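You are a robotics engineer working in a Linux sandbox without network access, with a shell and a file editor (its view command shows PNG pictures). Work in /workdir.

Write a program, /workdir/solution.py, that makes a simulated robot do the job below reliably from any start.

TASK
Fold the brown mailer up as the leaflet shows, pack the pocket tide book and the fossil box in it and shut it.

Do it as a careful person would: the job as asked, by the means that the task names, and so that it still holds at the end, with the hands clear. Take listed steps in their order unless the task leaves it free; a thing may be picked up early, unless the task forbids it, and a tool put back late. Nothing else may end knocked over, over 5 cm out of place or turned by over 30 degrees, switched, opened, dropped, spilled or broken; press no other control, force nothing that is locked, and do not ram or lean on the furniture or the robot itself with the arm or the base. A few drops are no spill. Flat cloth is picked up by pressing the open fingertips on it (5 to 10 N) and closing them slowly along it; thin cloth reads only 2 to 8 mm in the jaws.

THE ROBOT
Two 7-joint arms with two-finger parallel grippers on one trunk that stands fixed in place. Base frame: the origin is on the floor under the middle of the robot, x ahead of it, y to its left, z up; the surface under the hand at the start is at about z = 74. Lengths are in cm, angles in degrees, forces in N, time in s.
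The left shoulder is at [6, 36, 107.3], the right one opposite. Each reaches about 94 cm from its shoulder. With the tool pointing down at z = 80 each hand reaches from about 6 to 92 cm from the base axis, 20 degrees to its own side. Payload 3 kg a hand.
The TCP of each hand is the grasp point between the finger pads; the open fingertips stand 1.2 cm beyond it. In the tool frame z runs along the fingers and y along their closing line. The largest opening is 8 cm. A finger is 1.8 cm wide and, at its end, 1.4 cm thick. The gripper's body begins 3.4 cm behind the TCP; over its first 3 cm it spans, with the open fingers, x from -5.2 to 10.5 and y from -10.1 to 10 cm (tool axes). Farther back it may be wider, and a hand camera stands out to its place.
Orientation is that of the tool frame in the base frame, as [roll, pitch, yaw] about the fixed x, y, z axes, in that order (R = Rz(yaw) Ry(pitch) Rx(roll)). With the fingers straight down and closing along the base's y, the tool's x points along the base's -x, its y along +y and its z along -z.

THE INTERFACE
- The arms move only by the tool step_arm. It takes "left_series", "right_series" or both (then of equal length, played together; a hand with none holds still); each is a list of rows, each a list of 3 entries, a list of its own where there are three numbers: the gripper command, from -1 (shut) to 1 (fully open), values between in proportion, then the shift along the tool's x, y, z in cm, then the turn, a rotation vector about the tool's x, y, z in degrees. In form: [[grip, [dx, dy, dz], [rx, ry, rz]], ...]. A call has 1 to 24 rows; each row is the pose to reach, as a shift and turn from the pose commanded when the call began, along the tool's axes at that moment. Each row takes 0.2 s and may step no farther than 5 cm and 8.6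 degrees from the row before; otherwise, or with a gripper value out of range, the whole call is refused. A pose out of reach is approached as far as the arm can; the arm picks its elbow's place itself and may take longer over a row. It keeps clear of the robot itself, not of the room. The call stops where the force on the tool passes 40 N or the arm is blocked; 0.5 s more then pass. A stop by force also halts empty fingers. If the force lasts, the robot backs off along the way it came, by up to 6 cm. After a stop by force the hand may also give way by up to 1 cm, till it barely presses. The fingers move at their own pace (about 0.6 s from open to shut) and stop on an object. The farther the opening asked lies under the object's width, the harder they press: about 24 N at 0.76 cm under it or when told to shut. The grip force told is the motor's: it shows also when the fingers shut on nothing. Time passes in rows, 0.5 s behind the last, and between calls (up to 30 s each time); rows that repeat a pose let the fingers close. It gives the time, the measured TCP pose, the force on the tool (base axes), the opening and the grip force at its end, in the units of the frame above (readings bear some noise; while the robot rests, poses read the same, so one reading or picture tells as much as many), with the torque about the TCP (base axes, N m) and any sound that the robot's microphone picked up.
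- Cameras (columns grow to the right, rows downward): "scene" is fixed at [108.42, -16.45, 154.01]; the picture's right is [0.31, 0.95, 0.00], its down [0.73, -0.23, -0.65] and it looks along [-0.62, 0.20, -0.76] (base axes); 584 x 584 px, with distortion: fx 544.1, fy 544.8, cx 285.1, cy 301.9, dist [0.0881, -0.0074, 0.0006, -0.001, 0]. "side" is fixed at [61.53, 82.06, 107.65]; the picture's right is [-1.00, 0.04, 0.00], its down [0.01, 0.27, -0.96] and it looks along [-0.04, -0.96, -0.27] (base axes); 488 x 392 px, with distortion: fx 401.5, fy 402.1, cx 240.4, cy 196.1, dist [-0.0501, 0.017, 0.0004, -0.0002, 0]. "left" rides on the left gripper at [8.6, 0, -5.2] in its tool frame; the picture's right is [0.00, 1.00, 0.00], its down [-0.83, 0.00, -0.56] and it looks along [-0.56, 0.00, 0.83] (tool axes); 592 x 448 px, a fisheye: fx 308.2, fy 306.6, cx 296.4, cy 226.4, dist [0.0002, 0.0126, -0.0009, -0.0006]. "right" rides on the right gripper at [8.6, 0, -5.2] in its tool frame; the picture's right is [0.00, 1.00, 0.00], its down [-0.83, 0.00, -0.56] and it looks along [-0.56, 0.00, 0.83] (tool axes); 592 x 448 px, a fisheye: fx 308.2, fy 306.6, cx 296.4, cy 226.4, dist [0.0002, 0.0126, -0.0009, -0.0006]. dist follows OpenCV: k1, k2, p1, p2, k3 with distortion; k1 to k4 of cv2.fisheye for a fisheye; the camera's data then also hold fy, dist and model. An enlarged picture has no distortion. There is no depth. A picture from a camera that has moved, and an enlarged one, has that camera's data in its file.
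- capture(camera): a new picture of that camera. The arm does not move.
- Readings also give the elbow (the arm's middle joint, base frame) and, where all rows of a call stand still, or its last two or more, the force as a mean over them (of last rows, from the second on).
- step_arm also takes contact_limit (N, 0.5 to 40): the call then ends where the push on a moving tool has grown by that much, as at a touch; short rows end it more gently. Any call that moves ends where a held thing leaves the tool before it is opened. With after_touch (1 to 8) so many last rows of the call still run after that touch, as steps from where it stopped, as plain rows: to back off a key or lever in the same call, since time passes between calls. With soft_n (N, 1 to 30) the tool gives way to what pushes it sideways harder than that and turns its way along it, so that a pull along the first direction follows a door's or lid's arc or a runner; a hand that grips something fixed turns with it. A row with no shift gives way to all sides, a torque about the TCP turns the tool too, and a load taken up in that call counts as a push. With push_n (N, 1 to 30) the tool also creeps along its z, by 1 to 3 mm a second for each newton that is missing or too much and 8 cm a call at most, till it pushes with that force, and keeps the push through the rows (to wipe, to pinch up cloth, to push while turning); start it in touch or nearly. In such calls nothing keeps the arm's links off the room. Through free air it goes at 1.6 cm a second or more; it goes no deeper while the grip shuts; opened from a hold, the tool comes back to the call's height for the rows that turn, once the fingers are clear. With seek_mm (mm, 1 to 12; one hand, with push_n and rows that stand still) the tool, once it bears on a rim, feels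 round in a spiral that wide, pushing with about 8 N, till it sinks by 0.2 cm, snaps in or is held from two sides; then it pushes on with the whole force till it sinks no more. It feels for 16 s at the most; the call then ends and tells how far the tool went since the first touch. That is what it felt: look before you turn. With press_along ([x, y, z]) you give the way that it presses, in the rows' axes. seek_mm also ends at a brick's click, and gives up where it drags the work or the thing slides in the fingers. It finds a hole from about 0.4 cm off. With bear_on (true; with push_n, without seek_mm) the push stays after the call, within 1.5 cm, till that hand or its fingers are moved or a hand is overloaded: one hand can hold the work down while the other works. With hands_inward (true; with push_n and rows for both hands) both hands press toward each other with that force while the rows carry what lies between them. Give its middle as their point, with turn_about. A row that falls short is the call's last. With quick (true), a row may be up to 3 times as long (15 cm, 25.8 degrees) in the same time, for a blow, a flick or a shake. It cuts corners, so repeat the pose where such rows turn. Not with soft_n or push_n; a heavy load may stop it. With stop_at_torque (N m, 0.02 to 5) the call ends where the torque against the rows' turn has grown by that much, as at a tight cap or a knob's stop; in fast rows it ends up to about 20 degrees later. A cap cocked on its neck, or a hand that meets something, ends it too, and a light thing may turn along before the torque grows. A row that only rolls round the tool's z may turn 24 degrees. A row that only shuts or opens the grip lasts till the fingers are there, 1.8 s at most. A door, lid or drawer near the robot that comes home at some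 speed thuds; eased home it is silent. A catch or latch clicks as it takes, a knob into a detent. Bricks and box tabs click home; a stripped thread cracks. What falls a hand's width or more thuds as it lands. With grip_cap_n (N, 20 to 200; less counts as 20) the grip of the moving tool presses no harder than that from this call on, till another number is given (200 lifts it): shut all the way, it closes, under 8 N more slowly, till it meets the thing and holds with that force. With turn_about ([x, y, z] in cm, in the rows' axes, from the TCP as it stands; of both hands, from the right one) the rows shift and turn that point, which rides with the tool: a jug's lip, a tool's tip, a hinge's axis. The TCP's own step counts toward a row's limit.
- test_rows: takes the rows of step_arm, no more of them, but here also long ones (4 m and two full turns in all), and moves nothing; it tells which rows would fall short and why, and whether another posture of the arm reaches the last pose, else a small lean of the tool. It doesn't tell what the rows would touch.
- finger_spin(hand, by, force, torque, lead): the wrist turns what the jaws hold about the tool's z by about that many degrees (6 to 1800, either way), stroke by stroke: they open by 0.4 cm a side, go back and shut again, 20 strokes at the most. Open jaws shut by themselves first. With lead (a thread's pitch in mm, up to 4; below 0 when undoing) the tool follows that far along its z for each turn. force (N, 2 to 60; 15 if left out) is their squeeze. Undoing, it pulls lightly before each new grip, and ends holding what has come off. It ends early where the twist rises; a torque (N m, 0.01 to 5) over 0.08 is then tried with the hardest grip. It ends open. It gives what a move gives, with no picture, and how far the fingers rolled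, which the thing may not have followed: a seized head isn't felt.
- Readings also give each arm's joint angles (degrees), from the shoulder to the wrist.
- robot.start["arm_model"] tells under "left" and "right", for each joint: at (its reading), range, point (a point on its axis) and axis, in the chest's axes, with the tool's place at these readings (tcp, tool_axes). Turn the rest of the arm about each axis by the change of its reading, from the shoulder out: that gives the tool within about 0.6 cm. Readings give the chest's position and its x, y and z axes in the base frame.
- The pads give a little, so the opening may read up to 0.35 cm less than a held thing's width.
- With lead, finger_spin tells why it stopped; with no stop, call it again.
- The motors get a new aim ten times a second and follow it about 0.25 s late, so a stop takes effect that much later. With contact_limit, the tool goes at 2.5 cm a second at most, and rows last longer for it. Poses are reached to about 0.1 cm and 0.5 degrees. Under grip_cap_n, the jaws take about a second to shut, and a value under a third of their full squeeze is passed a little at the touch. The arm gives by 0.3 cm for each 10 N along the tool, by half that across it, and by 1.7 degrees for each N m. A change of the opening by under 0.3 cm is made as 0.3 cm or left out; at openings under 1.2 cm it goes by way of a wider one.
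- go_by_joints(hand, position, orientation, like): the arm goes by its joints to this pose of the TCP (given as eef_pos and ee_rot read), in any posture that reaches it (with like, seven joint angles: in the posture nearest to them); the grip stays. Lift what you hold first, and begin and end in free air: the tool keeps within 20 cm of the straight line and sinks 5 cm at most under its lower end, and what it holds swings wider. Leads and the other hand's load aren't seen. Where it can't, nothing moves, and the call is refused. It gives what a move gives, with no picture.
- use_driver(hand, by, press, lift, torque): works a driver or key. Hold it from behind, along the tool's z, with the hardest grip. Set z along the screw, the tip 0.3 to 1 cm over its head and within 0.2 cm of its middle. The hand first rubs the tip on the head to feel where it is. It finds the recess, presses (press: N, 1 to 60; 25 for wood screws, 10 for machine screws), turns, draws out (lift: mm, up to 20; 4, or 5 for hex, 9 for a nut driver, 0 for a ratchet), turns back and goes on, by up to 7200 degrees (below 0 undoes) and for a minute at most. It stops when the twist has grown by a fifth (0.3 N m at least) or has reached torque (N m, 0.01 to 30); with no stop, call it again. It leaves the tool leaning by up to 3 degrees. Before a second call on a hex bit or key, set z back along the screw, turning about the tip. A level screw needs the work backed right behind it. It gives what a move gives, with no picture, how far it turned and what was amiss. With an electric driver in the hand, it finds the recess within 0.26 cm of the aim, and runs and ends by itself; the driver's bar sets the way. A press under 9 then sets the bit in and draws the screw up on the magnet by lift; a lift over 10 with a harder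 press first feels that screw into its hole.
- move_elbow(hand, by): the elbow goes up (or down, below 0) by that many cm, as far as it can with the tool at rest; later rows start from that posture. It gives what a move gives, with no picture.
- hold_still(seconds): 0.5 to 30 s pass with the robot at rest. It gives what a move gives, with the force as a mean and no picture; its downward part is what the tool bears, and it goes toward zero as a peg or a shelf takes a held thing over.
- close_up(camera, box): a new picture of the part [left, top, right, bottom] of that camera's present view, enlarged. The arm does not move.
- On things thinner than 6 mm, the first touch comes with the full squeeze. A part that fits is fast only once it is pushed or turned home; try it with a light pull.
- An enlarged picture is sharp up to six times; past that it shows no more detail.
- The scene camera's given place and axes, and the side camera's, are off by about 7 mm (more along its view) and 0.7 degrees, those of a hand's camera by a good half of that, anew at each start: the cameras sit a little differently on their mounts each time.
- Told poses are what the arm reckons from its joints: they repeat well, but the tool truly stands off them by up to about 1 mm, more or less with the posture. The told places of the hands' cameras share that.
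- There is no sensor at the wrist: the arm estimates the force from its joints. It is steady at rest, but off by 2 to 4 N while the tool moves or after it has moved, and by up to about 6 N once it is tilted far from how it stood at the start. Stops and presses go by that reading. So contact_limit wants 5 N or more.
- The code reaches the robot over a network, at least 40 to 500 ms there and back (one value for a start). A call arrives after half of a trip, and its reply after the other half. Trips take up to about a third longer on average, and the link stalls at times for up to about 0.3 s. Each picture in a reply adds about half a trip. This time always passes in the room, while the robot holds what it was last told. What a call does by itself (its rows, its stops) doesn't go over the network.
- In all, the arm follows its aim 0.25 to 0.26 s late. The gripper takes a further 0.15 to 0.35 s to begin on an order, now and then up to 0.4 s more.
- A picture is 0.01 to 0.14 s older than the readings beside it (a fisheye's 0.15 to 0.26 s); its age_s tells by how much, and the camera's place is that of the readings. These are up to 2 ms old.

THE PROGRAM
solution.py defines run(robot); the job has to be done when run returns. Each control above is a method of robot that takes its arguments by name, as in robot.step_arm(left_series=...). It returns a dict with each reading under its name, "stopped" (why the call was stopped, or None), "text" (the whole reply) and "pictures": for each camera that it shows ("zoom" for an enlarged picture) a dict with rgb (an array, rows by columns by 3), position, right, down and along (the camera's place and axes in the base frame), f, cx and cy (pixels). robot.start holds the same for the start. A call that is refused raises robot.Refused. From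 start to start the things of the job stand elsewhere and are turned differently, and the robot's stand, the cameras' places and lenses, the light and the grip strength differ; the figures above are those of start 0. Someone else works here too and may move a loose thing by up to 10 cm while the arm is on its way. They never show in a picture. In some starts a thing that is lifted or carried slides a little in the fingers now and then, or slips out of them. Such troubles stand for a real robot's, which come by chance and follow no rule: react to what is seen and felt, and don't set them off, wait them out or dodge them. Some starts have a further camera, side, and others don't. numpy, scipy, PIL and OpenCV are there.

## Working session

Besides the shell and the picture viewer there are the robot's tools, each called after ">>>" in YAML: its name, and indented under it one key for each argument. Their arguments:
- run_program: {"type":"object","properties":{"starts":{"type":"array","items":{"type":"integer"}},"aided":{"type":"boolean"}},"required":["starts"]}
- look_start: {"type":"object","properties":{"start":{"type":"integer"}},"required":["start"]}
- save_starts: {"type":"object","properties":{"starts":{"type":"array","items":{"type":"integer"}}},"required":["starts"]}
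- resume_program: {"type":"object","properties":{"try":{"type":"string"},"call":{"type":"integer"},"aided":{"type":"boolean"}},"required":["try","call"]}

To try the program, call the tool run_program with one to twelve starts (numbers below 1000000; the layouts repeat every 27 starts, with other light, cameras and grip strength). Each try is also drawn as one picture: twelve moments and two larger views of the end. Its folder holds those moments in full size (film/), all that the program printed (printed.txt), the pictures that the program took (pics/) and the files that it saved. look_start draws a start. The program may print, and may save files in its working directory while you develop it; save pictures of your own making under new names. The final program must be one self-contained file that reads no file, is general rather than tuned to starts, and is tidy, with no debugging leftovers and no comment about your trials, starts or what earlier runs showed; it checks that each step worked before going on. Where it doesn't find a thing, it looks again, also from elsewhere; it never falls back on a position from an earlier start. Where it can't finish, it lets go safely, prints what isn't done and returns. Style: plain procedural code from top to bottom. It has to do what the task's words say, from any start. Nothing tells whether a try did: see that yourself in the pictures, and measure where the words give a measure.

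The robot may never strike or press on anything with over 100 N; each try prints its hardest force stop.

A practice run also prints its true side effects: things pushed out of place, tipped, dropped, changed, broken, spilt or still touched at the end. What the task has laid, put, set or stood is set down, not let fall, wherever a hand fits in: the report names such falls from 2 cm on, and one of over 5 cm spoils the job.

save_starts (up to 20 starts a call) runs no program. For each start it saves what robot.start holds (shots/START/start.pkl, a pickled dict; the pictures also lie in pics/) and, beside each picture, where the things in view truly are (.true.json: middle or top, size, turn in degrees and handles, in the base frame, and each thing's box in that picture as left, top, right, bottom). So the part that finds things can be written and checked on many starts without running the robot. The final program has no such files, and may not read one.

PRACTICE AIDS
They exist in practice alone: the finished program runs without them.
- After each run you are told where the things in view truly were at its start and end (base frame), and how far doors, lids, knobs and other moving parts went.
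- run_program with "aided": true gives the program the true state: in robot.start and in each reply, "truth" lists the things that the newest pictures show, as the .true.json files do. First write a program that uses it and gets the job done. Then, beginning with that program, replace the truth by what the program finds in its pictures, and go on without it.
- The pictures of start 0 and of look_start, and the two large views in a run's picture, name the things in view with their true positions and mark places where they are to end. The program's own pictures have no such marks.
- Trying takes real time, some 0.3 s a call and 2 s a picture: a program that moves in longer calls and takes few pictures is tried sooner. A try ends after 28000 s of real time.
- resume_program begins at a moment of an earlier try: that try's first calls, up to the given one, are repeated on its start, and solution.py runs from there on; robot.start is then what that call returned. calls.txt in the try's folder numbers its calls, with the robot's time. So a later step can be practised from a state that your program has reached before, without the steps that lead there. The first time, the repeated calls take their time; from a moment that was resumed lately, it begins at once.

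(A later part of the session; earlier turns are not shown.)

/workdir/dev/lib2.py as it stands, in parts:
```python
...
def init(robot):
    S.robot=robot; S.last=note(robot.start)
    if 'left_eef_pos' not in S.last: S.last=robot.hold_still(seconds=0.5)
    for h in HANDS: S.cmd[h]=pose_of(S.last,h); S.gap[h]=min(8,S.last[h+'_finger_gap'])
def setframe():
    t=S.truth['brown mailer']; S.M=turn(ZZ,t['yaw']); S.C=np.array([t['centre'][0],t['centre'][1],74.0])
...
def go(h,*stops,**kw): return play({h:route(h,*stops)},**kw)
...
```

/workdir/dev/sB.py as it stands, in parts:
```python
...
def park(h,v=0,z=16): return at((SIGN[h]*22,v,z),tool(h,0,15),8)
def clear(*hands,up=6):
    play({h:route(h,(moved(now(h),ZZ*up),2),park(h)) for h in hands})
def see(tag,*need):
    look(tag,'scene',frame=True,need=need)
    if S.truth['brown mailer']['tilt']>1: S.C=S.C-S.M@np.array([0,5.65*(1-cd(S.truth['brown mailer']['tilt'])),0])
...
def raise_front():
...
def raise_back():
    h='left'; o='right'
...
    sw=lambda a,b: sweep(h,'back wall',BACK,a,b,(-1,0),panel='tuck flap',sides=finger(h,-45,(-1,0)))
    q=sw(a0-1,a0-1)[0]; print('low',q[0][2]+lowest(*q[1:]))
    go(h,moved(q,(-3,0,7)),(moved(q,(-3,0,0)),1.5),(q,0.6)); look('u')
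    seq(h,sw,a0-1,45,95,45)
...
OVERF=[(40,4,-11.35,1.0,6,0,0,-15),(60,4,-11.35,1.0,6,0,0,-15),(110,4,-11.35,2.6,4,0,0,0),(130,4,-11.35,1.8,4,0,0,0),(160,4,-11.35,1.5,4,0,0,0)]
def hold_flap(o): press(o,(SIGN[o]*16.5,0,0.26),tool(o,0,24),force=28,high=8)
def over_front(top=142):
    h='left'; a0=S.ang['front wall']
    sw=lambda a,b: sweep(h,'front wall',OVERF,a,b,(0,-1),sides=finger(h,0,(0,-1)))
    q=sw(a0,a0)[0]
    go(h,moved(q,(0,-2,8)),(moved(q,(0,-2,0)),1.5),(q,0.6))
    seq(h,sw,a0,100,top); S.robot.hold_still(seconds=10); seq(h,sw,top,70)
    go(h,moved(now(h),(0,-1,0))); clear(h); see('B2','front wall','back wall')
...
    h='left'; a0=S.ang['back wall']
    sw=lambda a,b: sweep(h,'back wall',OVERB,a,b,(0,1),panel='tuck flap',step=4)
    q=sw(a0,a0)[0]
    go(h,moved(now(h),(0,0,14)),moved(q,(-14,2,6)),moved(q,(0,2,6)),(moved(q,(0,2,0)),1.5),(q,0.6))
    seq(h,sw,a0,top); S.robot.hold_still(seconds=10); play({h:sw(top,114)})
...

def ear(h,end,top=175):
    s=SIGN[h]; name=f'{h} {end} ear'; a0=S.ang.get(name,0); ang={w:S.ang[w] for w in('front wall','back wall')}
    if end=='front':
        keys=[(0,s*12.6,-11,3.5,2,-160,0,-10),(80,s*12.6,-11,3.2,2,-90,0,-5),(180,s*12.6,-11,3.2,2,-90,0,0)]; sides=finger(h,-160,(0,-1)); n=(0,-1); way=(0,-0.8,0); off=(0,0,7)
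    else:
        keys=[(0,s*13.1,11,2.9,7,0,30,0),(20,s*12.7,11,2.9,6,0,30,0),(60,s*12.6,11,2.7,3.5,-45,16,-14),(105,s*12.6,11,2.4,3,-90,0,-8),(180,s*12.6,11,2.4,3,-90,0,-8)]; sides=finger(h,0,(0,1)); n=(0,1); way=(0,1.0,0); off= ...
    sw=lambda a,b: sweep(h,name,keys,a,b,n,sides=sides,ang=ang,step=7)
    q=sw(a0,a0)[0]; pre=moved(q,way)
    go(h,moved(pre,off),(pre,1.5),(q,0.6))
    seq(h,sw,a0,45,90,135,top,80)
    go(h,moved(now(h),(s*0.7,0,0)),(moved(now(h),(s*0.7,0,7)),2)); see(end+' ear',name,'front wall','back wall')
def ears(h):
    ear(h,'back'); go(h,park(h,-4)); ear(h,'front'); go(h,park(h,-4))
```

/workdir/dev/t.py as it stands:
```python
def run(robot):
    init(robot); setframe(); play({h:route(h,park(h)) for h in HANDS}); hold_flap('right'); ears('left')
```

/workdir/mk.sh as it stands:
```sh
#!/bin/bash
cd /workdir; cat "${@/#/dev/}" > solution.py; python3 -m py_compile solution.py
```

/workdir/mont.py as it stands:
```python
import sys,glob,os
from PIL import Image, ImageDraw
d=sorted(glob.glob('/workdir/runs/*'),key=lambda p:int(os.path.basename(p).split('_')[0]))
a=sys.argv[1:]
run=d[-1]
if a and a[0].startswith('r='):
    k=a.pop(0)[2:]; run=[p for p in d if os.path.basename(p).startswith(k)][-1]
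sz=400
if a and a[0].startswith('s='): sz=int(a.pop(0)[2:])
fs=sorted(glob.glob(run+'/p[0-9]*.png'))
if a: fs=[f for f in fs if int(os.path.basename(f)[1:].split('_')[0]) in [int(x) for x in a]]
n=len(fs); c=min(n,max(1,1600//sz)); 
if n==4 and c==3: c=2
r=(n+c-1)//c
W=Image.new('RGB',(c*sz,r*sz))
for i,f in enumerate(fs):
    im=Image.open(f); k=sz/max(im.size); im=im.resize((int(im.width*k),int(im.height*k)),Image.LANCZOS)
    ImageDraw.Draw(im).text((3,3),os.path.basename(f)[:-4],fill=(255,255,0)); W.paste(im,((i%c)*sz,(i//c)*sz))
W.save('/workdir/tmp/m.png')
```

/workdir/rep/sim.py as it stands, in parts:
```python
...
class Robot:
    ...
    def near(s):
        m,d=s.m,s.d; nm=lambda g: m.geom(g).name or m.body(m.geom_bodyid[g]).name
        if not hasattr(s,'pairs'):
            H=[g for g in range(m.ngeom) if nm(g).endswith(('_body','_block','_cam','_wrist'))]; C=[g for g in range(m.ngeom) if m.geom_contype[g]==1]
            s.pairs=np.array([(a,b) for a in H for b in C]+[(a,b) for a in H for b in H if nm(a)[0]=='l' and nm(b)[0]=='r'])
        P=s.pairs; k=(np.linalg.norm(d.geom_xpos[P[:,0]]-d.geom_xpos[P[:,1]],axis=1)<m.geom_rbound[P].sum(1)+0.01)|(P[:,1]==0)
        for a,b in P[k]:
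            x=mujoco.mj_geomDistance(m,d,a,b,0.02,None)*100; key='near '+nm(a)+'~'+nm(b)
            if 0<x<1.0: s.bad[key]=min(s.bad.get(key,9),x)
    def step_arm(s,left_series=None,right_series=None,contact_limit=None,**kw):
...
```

```bash
cd /workdir; sed -i 's/(0,s\*13.1,11,2.9,7,0,30,0),(20,s\*12.7,11,2.9,6,0,30,0)/(0,s*13.9,11,2.9,7,0,30,0),(20,s*13.1,11,2.9,6,0,30,0)/; s/press(o,(SIGN\[o\]\*16.5,0,0.26),tool(o,0,24)/press(o,(SIGN[o]*16.5,0,0.26),tool(o,0,20)/' dev/sB.py; sed -i 's/if 0<x<1.0/if 0<x<0.6/' rep/sim.py;./mk.sh lib2.py sB.py t.py; python3 rep/go.py yaw=-98 "pre=dict(front_wall=84,back_wall=86)" draw=0 | grep -v '^a' | head -16
```

```text
press t=8 | r lag[-0.01 -0.01  0.98] F[-0. -0. 28.] g8.0
  !! HIT near left_block~left lid wing 0.2, left_block~left lid wing 3.8
  !! HIT left_block~left lid wing 18.5, near left_block~left lid wing 0.0
  [0 a45] M[0.06 0.01 0.37] y-98.0 t1 b=90 f=84 LbE=39
  [1 a90] M[0.07 0.02 0.29] y-98.1 t1 b=85 f=84 LbE=86
  !! HIT near left_block~lid 0.0, near left_block~left lid wing 0.0, left_block~lid 0.3
  [2 a135] M[0.08 0.03 0.38] y-98.1 t1 b=87 f=84 LbE=132
  !! HIT near left_block~lid 0.0, near left_block~left lid wing 0.0, left_block~lid 0.2
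  [3 a175] M[0.08 0.08 0.13] y-98.3 t0 b=74 f=84 LbE=165
  !! HIT near left_block~lid 0.4
  [4 a80] M[0.07 0.12 0.13] y-98.4 t0 b=86 f=84 LbE=93
  [5 back ear] M[0.07 0.11 0.13] y-98.4 t0 b=86 f=84 LbE=93 ?
  [6 a45] M[-0.    0.07  0.27] y-98.6 t1 b=86 f=89 LbE=93 LfE=40
  !! HIT near left_cam~front wall 0.6
  [7 a90] M[0.02 0.14 0.53] y-98.8 t2 b=86 f=90 LbE=93 LfE=88
  !! HIT near left_cam~front wall 0.4
```

```bash
cd /workdir; sed -i 's/(0,s\*13.9,11,2.9,7,0,30,0),(20,s\*13.1,11,2.9,6,0,30,0)/(0,s*13.7,11,2.9,7.5,12,31,0),(20,s*13.0,11,2.9,6,5,31,0)/' dev/sB.py; ./mk.sh lib2.py sB.py t.py; python3 rep/go.py yaw=-98 "pre=dict(front_wall=84,back_wall=86)" draw=0 | grep -v '^a' | head -6
cat > dev/t.py <<'E'
def run(robot):
    init(robot); setframe(); raise_front(); raise_back(); hold_flap('right'); over_front(); over_back(); go('left',park('left',-4)); ears('left')
    clear('right'); see('x','front wall','back wall'); hold_flap('left'); ears('right'); clear('left'); see('D','front wall','back wall')
E
./mk.sh lib2.py sB.py t.py; python3 rep/go.py yaw=-98 draw=0 | grep  'HIT\|Error\|sim' | head -30
```

```text
press t=8 | r lag[-0.01 -0.01  0.98] F[-0. -0. 28.] g8.0
  !! HIT near left_block~left lid wing 0.0, left_block~left lid wing 19.7
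  [0 a45] M[0.14 0.06 0.32] y-98.3 t1 b=89 f=84 LbE=40
  [1 a90] M[0.14 0.07 0.22] y-98.3 t1 b=85 f=84 LbE=86
  !! HIT near left_block~lid 0.0, near left_block~left lid wing 0.1
  [2 a135] M[0.14 0.08 0.32] y-98.3 t1 b=87 f=84 LbE=131
  !! HIT near right_body~floor 0.1
  !! HIT near right_body~floor 0.0
  !! HIT near right_cam~right wall top 0.5
  !! HIT near right_cam~right wall top 0.4, near right_cam~right inner wall 0.5, near right_cam~right outer wall 0.5
  !! HIT near right_cam~right outer wall 0.5, near right_cam~right wall top 0.4, near right_cam~right inner wall 0.5
  !! HIT near right_cam~right outer wall 0.5, near right_cam~right wall top 0.4, near right_cam~right inner wall 0.5
  !! HIT near right_cam~right outer wall 0.5, near right_cam~right wall top 0.4, near right_cam~right inner wall 0.5
  !! HIT near right_block~right lid wing 0.5
  !! HIT near right_block~right lid wing 0.4
  !! HIT near right_block~right lid wing 0.4, near left_block~tuck flap 0.0, left_block~tuck flap 0.2
  !! HIT near left_cam~desk 0.1
  !! HIT near left_cam~desk 0.1, near left_block~left lid wing 0.0, left_block~left lid wing 0.3, near left_body~left lid wing 0.4
  !! HIT near left_body~left lid wing 0.4, left_block~left lid wing 0.0, near left_block~left lid wing 0.0
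  !! HIT near left_block~left lid wing 0.0, near left_block~lid 0.0, near left_block~tuck flap 0.5, left_block~lid 0.7
  !! HIT near left_block~lid 0.1, near left_block~left lid wing 0.1
  !! HIT near right_cam~desk 0.1
  !! HIT near right_cam~desk 0.1, near right_block~right lid wing 0.3, right_block~right lid wing 0.4, near right_body~right lid wing 0.5
  !! HIT near right_body~right lid wing 0.5, right_block~right lid wing 0.1, near right_block~right lid wing 0.0
  !! HIT near right_block~right lid wing 0.0, near right_block~lid 0.0, near right_block~tuck flap 0.4, right_block~lid 0.3, right_block~right lid wing 0.1
  !! HIT near right_block~lid 0.0, near right_block~right lid wing 0.0
  !! HIT reach right 1.1
sim 200s real 52s peak 29N
```

```bash
cd /workdir; grep -l "frontz" runs/*/solution.py; d=$(dirname $(grep -l "frontz" runs/*/solution.py | head -1)); ls $d | head -20; python3 mont.py r=$(basename $d | cut -c1-3) s=500 0 1
```

```text
runs/005_start0/solution.py
calls.txt
film
film.png
log.txt
p00_front.pkl
p00_front.png
p01_flat.pkl
p01_flat.png
p02_flat.pkl
p02_flat.png
p03_frontz.pkl
p03_frontz.png
pics
printed.txt
solution.py
```

View /workdir/tmp/m.png

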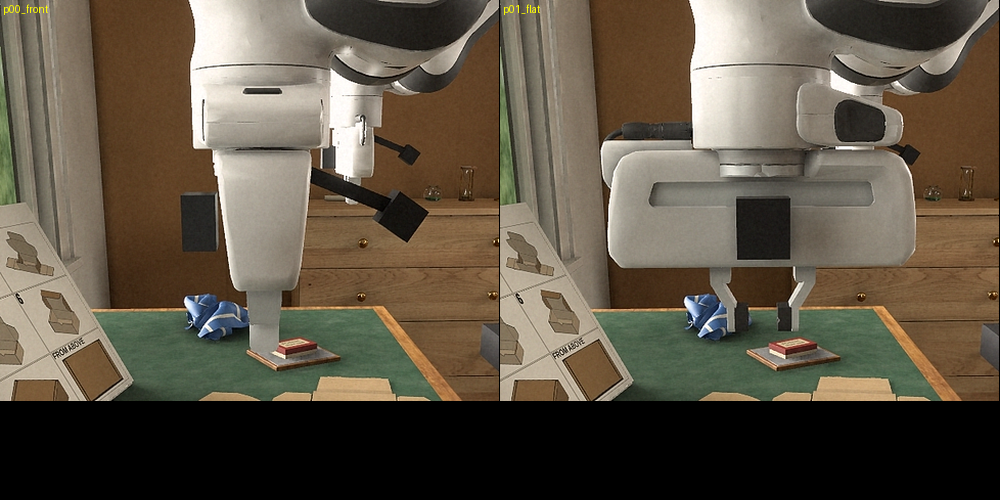

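```bash
cd /workdir && ls && ls dev rep && cat dev/lib2.py && cat dev/sB.py && cat dev/t.py
```

```text
__pycache__
dev
mk.sh
mont.py
pics
pr.sh
rep
runs
shots
solution.py
start0
tmp
dev:
cam.py
e1.py
e10.py
e11.py
e12.py
e13.py
e14.py
e15.py
e16.py
e2.py
e3.py
e4.py
e5.py
e6.py
e7.py
e8.py
e9.py
lib0.py
lib1.py
lib2.py
sB.py
t.py

rep:
arms.py
go.py
sim.py
t0.py
import numpy as np, cv2, pickle
from PIL import Image
from scipy.spatial.transform import Rotation as Rot
np.set_printoptions(precision=2, suppress=True, linewidth=160)
HANDS=('left','right'); SIGN={'left':-1,'right':1}; OTHER={'left':'right','right':'left'}
ZZ=np.array([0,0,1.]); HALF=0.13
class S: pass
S.cmd={}; S.gap={}; S.last=None; S.truth={}; S.npic=0; S.ang={}
def print(*a):
    with open('log.txt','a') as f: f.write(' '.join(str(x) for x in a)+'\n')
def sd(a): return np.sin(np.radians(a))
def cd(a): return np.cos(np.radians(a))
def turn(axis,a): return Rot.from_rotvec(np.asarray(axis,float)*a,degrees=True).as_matrix()
def rect(a,b,c,d): return [(a,c),(b,c),(b,d),(a,d)]
PANELS={'floor':(None,(0,0),(0,0),0,rect(-8.8,8.8,-5.65,5.65)),
 'front wall':('floor',(0,-5.65),(0,-1),5.7,rect(-8.4,8.4,-11.35,-5.65)),
 'back wall':('floor',(0,5.65),(0,1),5.85,rect(-8.4,8.4,5.65,11.5)),
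 'lid':('back wall',(0,11.5),(0,1),10.85,rect(-7.6,7.6,11.5,22.35)),
 'tuck flap':('lid',(0,22.35),(0,1),5.1,rect(-7.1,7.1,22.35,27.45))}
for n,s in SIGN.items():
    PANELS[n+' outer wall']=('floor',(s*8.8,0),(s,0),5.85,None)
    PANELS[n+' wall top']=(n+' outer wall',(s*14.65,0),(s,0),0.7,None)
    PANELS[n+' inner wall']=(n+' wall top',(s*15.35,0),(s,0),5.65,None)
    PANELS[n+' front ear']=('front wall',(s*8.4,0),(s,0),5.1,None)
    PANELS[n+' back ear']=('back wall',(s*8.4,0),(s,0),5.1,None)
    PANELS[n+' lid wing']=('lid',(s*7.55,0),(s,0),5.05,None)
def panel_frame(name,ang):
    parent,c,out=PANELS[name][:3]
    if parent is None: return np.eye(3),np.zeros(3)
    R,t=panel_frame(parent,ang); c=np.array([*c,HALF]); Q=turn((out[1],-out[0],0),ang.get(name,0.))
    return R@Q,t+R@(c-Q@c)
def pose_of(r,h): return np.array(r[h+'_eef_pos'],float), Rot.from_euler('xyz',r[h+'_ee_rot'],degrees=True).as_matrix()
def note(r):
    for t in r.get('truth') or []:
        S.truth[t['name']]=t
        if 'now' in t: S.ang[t['name'].replace('brown mailer ','')]=t['now']
    return r
def init(robot):
    S.robot=robot; S.last=note(robot.start)
    if 'left_eef_pos' not in S.last: S.last=robot.hold_still(seconds=0.5)
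    for h in HANDS: S.cmd[h]=pose_of(S.last,h); S.gap[h]=min(8,S.last[h+'_finger_gap'])
def setframe():
    t=S.truth['brown mailer']; S.M=turn(ZZ,t['yaw']); S.C=np.array([t['centre'][0],t['centre'][1],74.0])
def loc(p): return S.M.T@(np.asarray(p,float)-S.C)
def tool(h,az,out=0,back=0):
    """camera azimuth (0 outward, -90 front, 90 back), lean outward and toward the lid"""
    s=SIGN[h]; x=np.array([s*cd(az),sd(az),0]); R=np.stack([x,np.cross(-ZZ,x),-ZZ],1)
    return turn((-back,s*out,0),1)@R
def at(p,R,gap,off=(0,0,1.2)): return np.asarray(p,float)-R@np.array(off,float),R,gap
def now(h): p,R=S.cmd[h]; return loc(p),S.M.T@R,S.gap[h]
def real(h): p,R=pose_of(S.last,h); return loc(p),S.M.T@R,S.last[h+'_finger_gap']
def lag(h): return real(h)[0]-now(h)[0]
def moved(q,d,gap=None): return q[0]+np.asarray(d,float),q[1],q[2] if gap is None else gap
def line(a,b,step=4.5,rot=8.0):
    rv=Rot.from_matrix(a[1].T@b[1]).as_rotvec(degrees=True)
    n=max(1,int(np.ceil(max(np.linalg.norm(b[0]-a[0])/step,np.linalg.norm(rv)/rot))))
    return [(a[0]+(b[0]-a[0])*t,a[1]@turn(rv,t),b[2]) for t in np.arange(1,n+1)/n]
def route(h,*stops):
    """stops: pose or (pose, step)"""
    rows=[now(h)]
    for q in stops:
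        q,step=q if len(q)==2 else (q,4.5)
        rows+=line(rows[-1],q,step)
    return rows[1:]
def play(paths,**kw):
    paths={h:[q for a,b in zip([now(h)]+list(v),v) for q in line(a,b,4.8,8.4)] for h,v in paths.items()}
    n=max(len(v) for v in paths.values())
    paths={h:[(S.C+S.M@p,S.M@R,g) for p,R,g in list(v)+[v[-1]]*(n-len(v))] for h,v in paths.items()}
    m=int(np.ceil(n/np.ceil(n/24)))
    for i in range(0,n,m):
        a={}
        for h,v in paths.items():
            p0,R0=S.cmd[h]
            a[h+'_series']=[[float(np.clip(g/4-1,-1,1)),(R0.T@(p-p0)).tolist(),Rot.from_matrix(R0.T@R).as_rotvec(degrees=True).tolist()] for p,R,g in v[i:i+m]]
        r=S.last=note(S.robot.step_arm(**a,**kw))
        for h,v in paths.items():
            p,R,S.gap[h]=v[i:i+m][-1]; S.cmd[h]=(p,R)
        for h in HANDS:
            if r['stopped'] or h+' hand out of reach' in r['text']: S.cmd[h]=pose_of(r,h)
        extra=[l for l in r['text'].split('\n') if not l.startswith(('left_','right_','clock','chest','left joints','right joints','stops so far'))]
        if extra: print('  !!',*extra)
        if r['stopped']: break
    return r
def go(h,*stops,**kw): return play({h:route(h,*stops)},**kw)
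def rep(tag,hands='lr'):
    print(f'{tag} t={S.last["clock"]:.0f}',*[f'| {h[0]} lag{lag(h).round(2)} F{(S.M.T@S.last[h+"_wrist_force"]).round(0)} g{S.last[h+"_finger_gap"]}' for h in HANDS if h[0] in hands])
SHORT={'left':'L','right':'R','front':'f','back':'b','outer':'o','inner':'i','ear':'E','flap':'','wing':'W'}
def sname(n): return ''.join(SHORT.get(w,w) for w in n.replace('brown mailer ','').replace(' wall','').replace('lid wing','wing').split())
def look(tag,*cams,frame=False,need=()):
    tr={}
    for cam in cams or ['scene']:
        r=note(S.robot.capture(camera=cam)); p=r['pictures'][cam]
        Image.fromarray(p['rgb']).save(f'p{S.npic:02d}_{tag}.png'); S.npic+=1
        tr.update({t['name']:t for t in r.get('truth') or []})
        if type(S.robot).__module__=='sim': break
    for n in need:
        if 'brown mailer '+n not in tr:
            c,out,L=PANELS[n][1:4]; m=np.array([*c,0.])+np.array([*out,0])*L/2
            if c[1]==0 and ('ear' in n or 'wing' in n): m[1]={'f':-8.4,'b':8.4,'l':17}[n.split()[1][0]]
            Q,t=panel_frame(n,S.ang); d=S.C+S.M@(t+Q@m)-p['position']; x,y=[p[k]+p['f']*(d@p[a])/(d@p['along']) for k,a in(('cx','right'),('cy','down'))]
            r=note(S.robot.close_up(camera=cam,box=[int(x-25),int(y-25),int(x+25),int(y+25)])); tr.update({t['name']:t for t in r.get('truth') or []})
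    tr=list(tr.values())
    s=' '.join(f"{sname(t['name'])}={t['now']:.0f}" for t in sorted(tr,key=lambda t:t['name']) if 'now' in t and abs(t['now'])>1.5)
    for t in tr:
        if t['name']=='brown mailer':
            s=f"M{loc(t['centre'])} y{t['yaw']} t{t['tilt']} "+s
            if frame: setframe()
    if frame: s+=' ?'+','.join(sname(n) for n in need if 'brown mailer '+n not in [t['name'] for t in tr])
    print(f'  [{S.npic-1} {tag}]',s)
def finger_points(gap,sides=(-1,1)):
    return np.array([(a*np.interp(k,[0,3.3],[0.9,1.05]),s*(gap/2+b*np.interp(k,[0,3.3],[1.4,2.6])),1.2-k) for s in sides for a in(-1,1) for b in(0,1) for k in np.linspace(0,4.6,47)])
def against(panel,ang,point,normal,R,gap,overlap,sides):
    """tool pose whose finger lies on the back of a panel and reaches `overlap` past its edge at `point`"""
    Q,t=panel_frame(panel,ang); n=np.array([*normal,0.]); side=np.cross(ZZ,n)
    P=finger_points(gap,sides)@(Q.T@R).T; tips=P[::47]; r=P@n
    shift=-overlap-(tips@n).min(); P=P[r+shift<=0]; top=P[:,2].max()
    touch=np.average(P@side,weights=np.exp((P[:,2]-top)/0.3))
    return t+Q@(np.array([*point,0.])+n*shift-side*touch-ZZ*top),R,gap
def sweep(h,hinge,keys,a0,a1,normal,panel=None,sides=(-1,1),ang=None,step=5):
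    """keys: rows of angle, u, v, overlap, gap, az, out, back"""
    K=np.array(keys,float); rows=[]
    for a in np.linspace(a0,a1,int(np.ceil(abs(a1-a0)/step))+1):
        u,v,o,g,*e=[np.interp(a,K[:,0],k) for k in K[:,1:].T]
        for o in np.linspace(o,0,20):
            q=against(panel or hinge,{**(ang or {}),hinge:a},(u,v),normal,tool(h,*e),g,o,sides)
            if q[0][2]+lowest(*q[1:])>0.2: break
        rows+=line(rows[-1],q) if rows else [q]
    return rows
def finger(h,az,toward):
    """which finger of a hand at this azimuth stands toward the given direction"""
    return (int(np.sign(tool(h,az)[:2,1]@toward)),)
def lowest(R,gap): return (finger_points(gap)@R.T)[:,2].min()
def stand(p,R,gap):
    """pose with the middle of the lowest fingertip corners at p"""
    P=finger_points(gap)@R.T; return np.asarray(p,float)-P[P[:,2]<P[:,2].min()+0.02].mean(0),R,gap
def press(h,p,R,gap=8,force=19,high=4):
    q=stand(p,R,gap); go(h,moved(q,ZZ*high),(moved(q,ZZ*0.4),1.3),(moved(q,-ZZ*force/28),0.12)); rep('press',h[0])
def lift(h,dz=8,gap=None): go(h,moved(now(h),ZZ*dz,gap))
def pry(h,c,out,r,R,top,pre=0.45,give=0.4,gap=5,watch=None,stages=(),creep=0.15):
    O=np.array([*out,0.]); side=np.sign(R[:,1]@O); off=np.array([0,side*gap/2,1.2]); P=lambda p: at(p,R,gap,off)
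    p=np.array([*c,0.])+O*(r+0.7)
    go(h,P(p+ZZ*3),(P(p+ZZ*0.45),1.3),(P(p+ZZ*0.45),1.3),(P(p-ZZ*0.11),0.09))
    tip=lambda: real(h)[0]+real(h)[1]@off
    z=tip()[2]-0.03; rep(f'desk z={z:.2f}',h[0])
    go(h,P(p+ZZ*z),(P(p-O*1.0+ZZ*z),0.14))
    rep(f'edge {tip()}')
    c=tip()-O*(r+give-0.1); c[2]=HALF
    Q=lambda a,pr: P(c+(O*cd(a)+ZZ*sd(a))*(r-pr)+(ZZ*cd(a)-O*sd(a))*(z-HALF))
    n=int(max(top/4,np.radians(top)*r/0.8)); rows=route(h,(Q(0,pre),0.2))+[Q(0,pre)]
    for i,a in enumerate(np.linspace(0,top,n+1)[1:]):
        rows.append(Q(a,pre+creep*min(1,(i+1)/5)))
        if i in stages: play({h:rows}); rows=[]; rep(f'a{a:.0f}'); watch()
    play({h:rows})
    bear=lag(h)@(O*cd(top)+ZZ*sd(top)); rep(f'pried bear={bear:.2f}')
    if watch: watch()
    play({h:[Q(top,x) for x in (pre/2,-give/2,-0.8,-1.4)]})
    return bear>pre/3
def seq(h,sw,*s,cam='scene'):
    for a,b in zip(s,s[1:]):
        r=play({h:sw(a,b)+sw(b,b)}); rep(f'a{b}'); look(f'a{b}',cam)
        if r['stopped']: return
def park(h,v=0,z=16): return at((SIGN[h]*22,v,z),tool(h,0,15),8)
def clear(*hands,up=6):
    play({h:route(h,(moved(now(h),ZZ*up),2),park(h)) for h in hands})
def see(tag,*need):
    look(tag,'scene',frame=True,need=need)
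    if S.truth['brown mailer']['tilt']>1: S.C=S.C-S.M@np.array([0,5.65*(1-cd(S.truth['brown mailer']['tilt'])),0])
FRONT=[(15,-4,-11.35,0.9,8,0,0,-28),(25,-4,-11.35,1.0,8,0,0,-28),(60,-4,-11.35,1.4,6,0,0,-20),(100,-4,-11.35,1.4,4,0,0,-10),(160,-4,-11.35,1.4,4,0,0,0)]
def raise_front():
    h='left'; o='right'; w=lambda: look('w',h)
    go(h,at((-8,-11,10),tool(h,0,0,-2.5),8))
    press(o,(4,12,0.26),tool(o,0,24),force=22)
    pry(h,(-3,5.65),(0,-1),17,tool(h,0,0,-2.5),48,pre=0.35,give=0.35,gap=8); w()
    if S.ang['back wall']<4: return
    look('f',h,frame=True); b=S.ang['back wall']
    S.C=S.C-S.M@np.array([0,5.65*(1-cd(b)),0])
    sw=lambda a,b: sweep(h,'front wall',FRONT,a,b,(0,-1),sides=finger(h,0,(0,-1)))
    D=17*cd(b)-11.3-17*sd(b)*sd(28)/cd(28)-0.1; a0=np.clip(np.degrees(np.arccos(D*cd(28)/5.7))-28,20,35)
    q=sw(a0,a0)[0]; print('a0',a0,'low',q[0][2]+lowest(*q[1:]))
    go(h,moved(q,(0,-2.5,5)),(moved(q,(0,-2.5,0)),1.5),(q,0.6)); w()
    lift(o,3); press(o,(4.5,5.7,0.26),tool(o,0,24),force=24,high=3); w()
    seq(h,sw,a0,98,40,cam=h)
    go(h,moved(now(h),(0,-1,0)))
    clear(h,o); see('B1')
BACK=[(5,-7.1,24,1.6,8,-70,40,0),(45,-7.1,24,2.0,8,-50,40,0),(100,-7.1,24,2.2,8,-20,40,0)]
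def raise_back():
    h='left'; o='right'
    press(o,(9.5,-3,0.26),tool(o,-90,0,0),force=22,high=8); look('h','scene',frame=True,need=['back wall']); a0=S.ang['back wall']
    sw=lambda a,b: sweep(h,'back wall',BACK,a,b,(-1,0),panel='tuck flap',sides=finger(h,-45,(-1,0)))
    q=sw(a0-1,a0-1)[0]; print('low',q[0][2]+lowest(*q[1:]))
    go(h,moved(q,(-3,0,7)),(moved(q,(-3,0,0)),1.5),(q,0.6)); look('u')
    seq(h,sw,a0-1,45,95,45)
    go(h,moved(now(h),(-4,0,0))); clear(h,o); see('C1','front wall','back wall')
OVERF=[(40,4,-11.35,1.0,6,0,0,-15),(60,4,-11.35,1.0,6,0,0,-15),(110,4,-11.35,2.6,4,0,0,0),(130,4,-11.35,1.8,4,0,0,0),(160,4,-11.35,1.5,4,0,0,0)]
def hold_flap(o): press(o,(SIGN[o]*16.5,0,0.26),tool(o,0,20),force=28,high=8)
def over_front(top=142):
    h='left'; a0=S.ang['front wall']
    sw=lambda a,b: sweep(h,'front wall',OVERF,a,b,(0,-1),sides=finger(h,0,(0,-1)))
    q=sw(a0,a0)[0]
    go(h,moved(q,(0,-2,8)),(moved(q,(0,-2,0)),1.5),(q,0.6))
    seq(h,sw,a0,100,top); S.robot.hold_still(seconds=10); seq(h,sw,top,70)
    go(h,moved(now(h),(0,-1,0))); clear(h); see('B2','front wall','back wall')
OVERB=[(40,-2,27.45,2,3,90,10,0),(100,-2,27.45,2,3,90,10,10),(106,0,27.45,2,3,90,5,25),(114,2,27.45,12,3,90,0,20),(160,2,27.45,15,3,90,0,0)]
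def over_back(top=142):
    h='left'; a0=S.ang['back wall']
    sw=lambda a,b: sweep(h,'back wall',OVERB,a,b,(0,1),panel='tuck flap',step=4)
    q=sw(a0,a0)[0]
    go(h,moved(now(h),(0,0,14)),moved(q,(-14,2,6)),moved(q,(0,2,6)),(moved(q,(0,2,0)),1.5),(q,0.6))
    seq(h,sw,a0,top); S.robot.hold_still(seconds=10); play({h:sw(top,114)})
    q=now(h); go(h,moved(q,(0,4,0)),moved(q,(0,12,4)),moved(q,(-22,12,4))); clear(h,up=0); see('C2','front wall','back wall','lid')

def ear(h,end,top=175):
    s=SIGN[h]; name=f'{h} {end} ear'; a0=S.ang.get(name,0); ang={w:S.ang[w] for w in('front wall','back wall')}
    if end=='front':
        keys=[(0,s*12.6,-11,3.5,2,-160,0,-10),(80,s*12.6,-11,3.2,2,-90,0,-5),(180,s*12.6,-11,3.2,2,-90,0,0)]; sides=finger(h,-160,(0,-1)); n=(0,-1); way=(0,-0.8,0); off=(0,0,7)
    else:
        keys=[(0,s*13.7,11,2.9,7.5,12,31,0),(20,s*13.0,11,2.9,6,5,31,0),(60,s*12.6,11,2.7,3.5,-45,16,-14),(105,s*12.6,11,2.4,3,-90,0,-8),(180,s*12.6,11,2.4,3,-90,0,-8)]; sides=finger(h,0,(0,1)); n=(0,1); way=(0,1.0,0); off=(s*6,0,3)
    sw=lambda a,b: sweep(h,name,keys,a,b,n,sides=sides,ang=ang,step=7)
    q=sw(a0,a0)[0]; pre=moved(q,way)
    go(h,moved(pre,off),(pre,1.5),(q,0.6))
    seq(h,sw,a0,45,90,135,top,80)
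    go(h,moved(now(h),(s*0.7,0,0)),(moved(now(h),(s*0.7,0,7)),2)); see(end+' ear',name,'front wall','back wall')
def ears(h):
    ear(h,'back'); go(h,park(h,-4)); ear(h,'front'); go(h,park(h,-4))
def run(robot):
    init(robot); setframe(); raise_front(); raise_back(); hold_flap('right'); over_front(); over_back(); go('left',park('left',-4)); ears('left')
    clear('right'); see('x','front wall','back wall'); hold_flap('left'); ears('right'); clear('left'); see('D','front wall','back wall')
```

```bash
cd /workdir && wc -l rep/*.py && cat rep/go.py && cat mk.sh pr.sh
```

```text
   43 rep/arms.py
   21 rep/go.py
  188 rep/sim.py
    5 rep/t0.py
  257 total
"""python3 rep/go.py [key=value ...] : runs solution.py on the stand-in; pictures go to runs-like dir tmp/rep"""
import sys,os,glob,time,importlib.util,traceback; sys.path.insert(0,'/workdir/rep')
from sim import *
from PIL import ImageDraw
kw={k:eval(v) for k,v in (a.split('=',1) for a in sys.argv[1:])}
view=kw.pop('view',{}); pre=kw.pop('pre',{}); fn=kw.pop('fn','run'); draw=kw.pop('draw',1); sel=kw.pop('sel',None); sz=kw.pop('sz',320)
os.makedirs('/workdir/tmp/rep',exist_ok=True); os.chdir('/workdir/tmp/rep')
for f in glob.glob('*'): os.remove(f)
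r=Robot(**kw); r.view=dict(size=sz,**view); r.draw=draw; r.preset(**pre); r.start['truth']=r.truth()
sp=importlib.util.spec_from_file_location('sol','/workdir/solution.py'); m=importlib.util.module_from_spec(sp); sp.loader.exec_module(m)
t=time.time()
try: getattr(m,fn)(r)
except Exception: traceback.print_exc()
print(open('log.txt').read()); print(f'sim {r.d.time:.0f}s real {time.time()-t:.0f}s peak {r.peak:.0f}N')
fs=sorted(glob.glob('p[0-9]*.png'))
if sel: fs=[fs[i] for i in sel if i<len(fs)]
if fs and draw:
    c=min(len(fs),1600//sz); W=Image.new('RGB',(c*sz,-(-len(fs)//c)*sz))
    for i,f in enumerate(fs):
        im=Image.open(f); ImageDraw.Draw(im).text((3,3),f[:-4],fill=(255,255,0)); W.paste(im,(i%c*sz,i//c*sz))
    W.save('/workdir/tmp/m.png')
#!/bin/bash
cd /workdir; cat "${@/#/dev/}" > solution.py; python3 -m py_compile solution.py
#!/bin/bash
cd /workdir; d=$(ls -d runs/* | sort -t/ -k2 -n | tail -1); echo $d; cat $d/log.txt | cut -c1-${1:-330}
```

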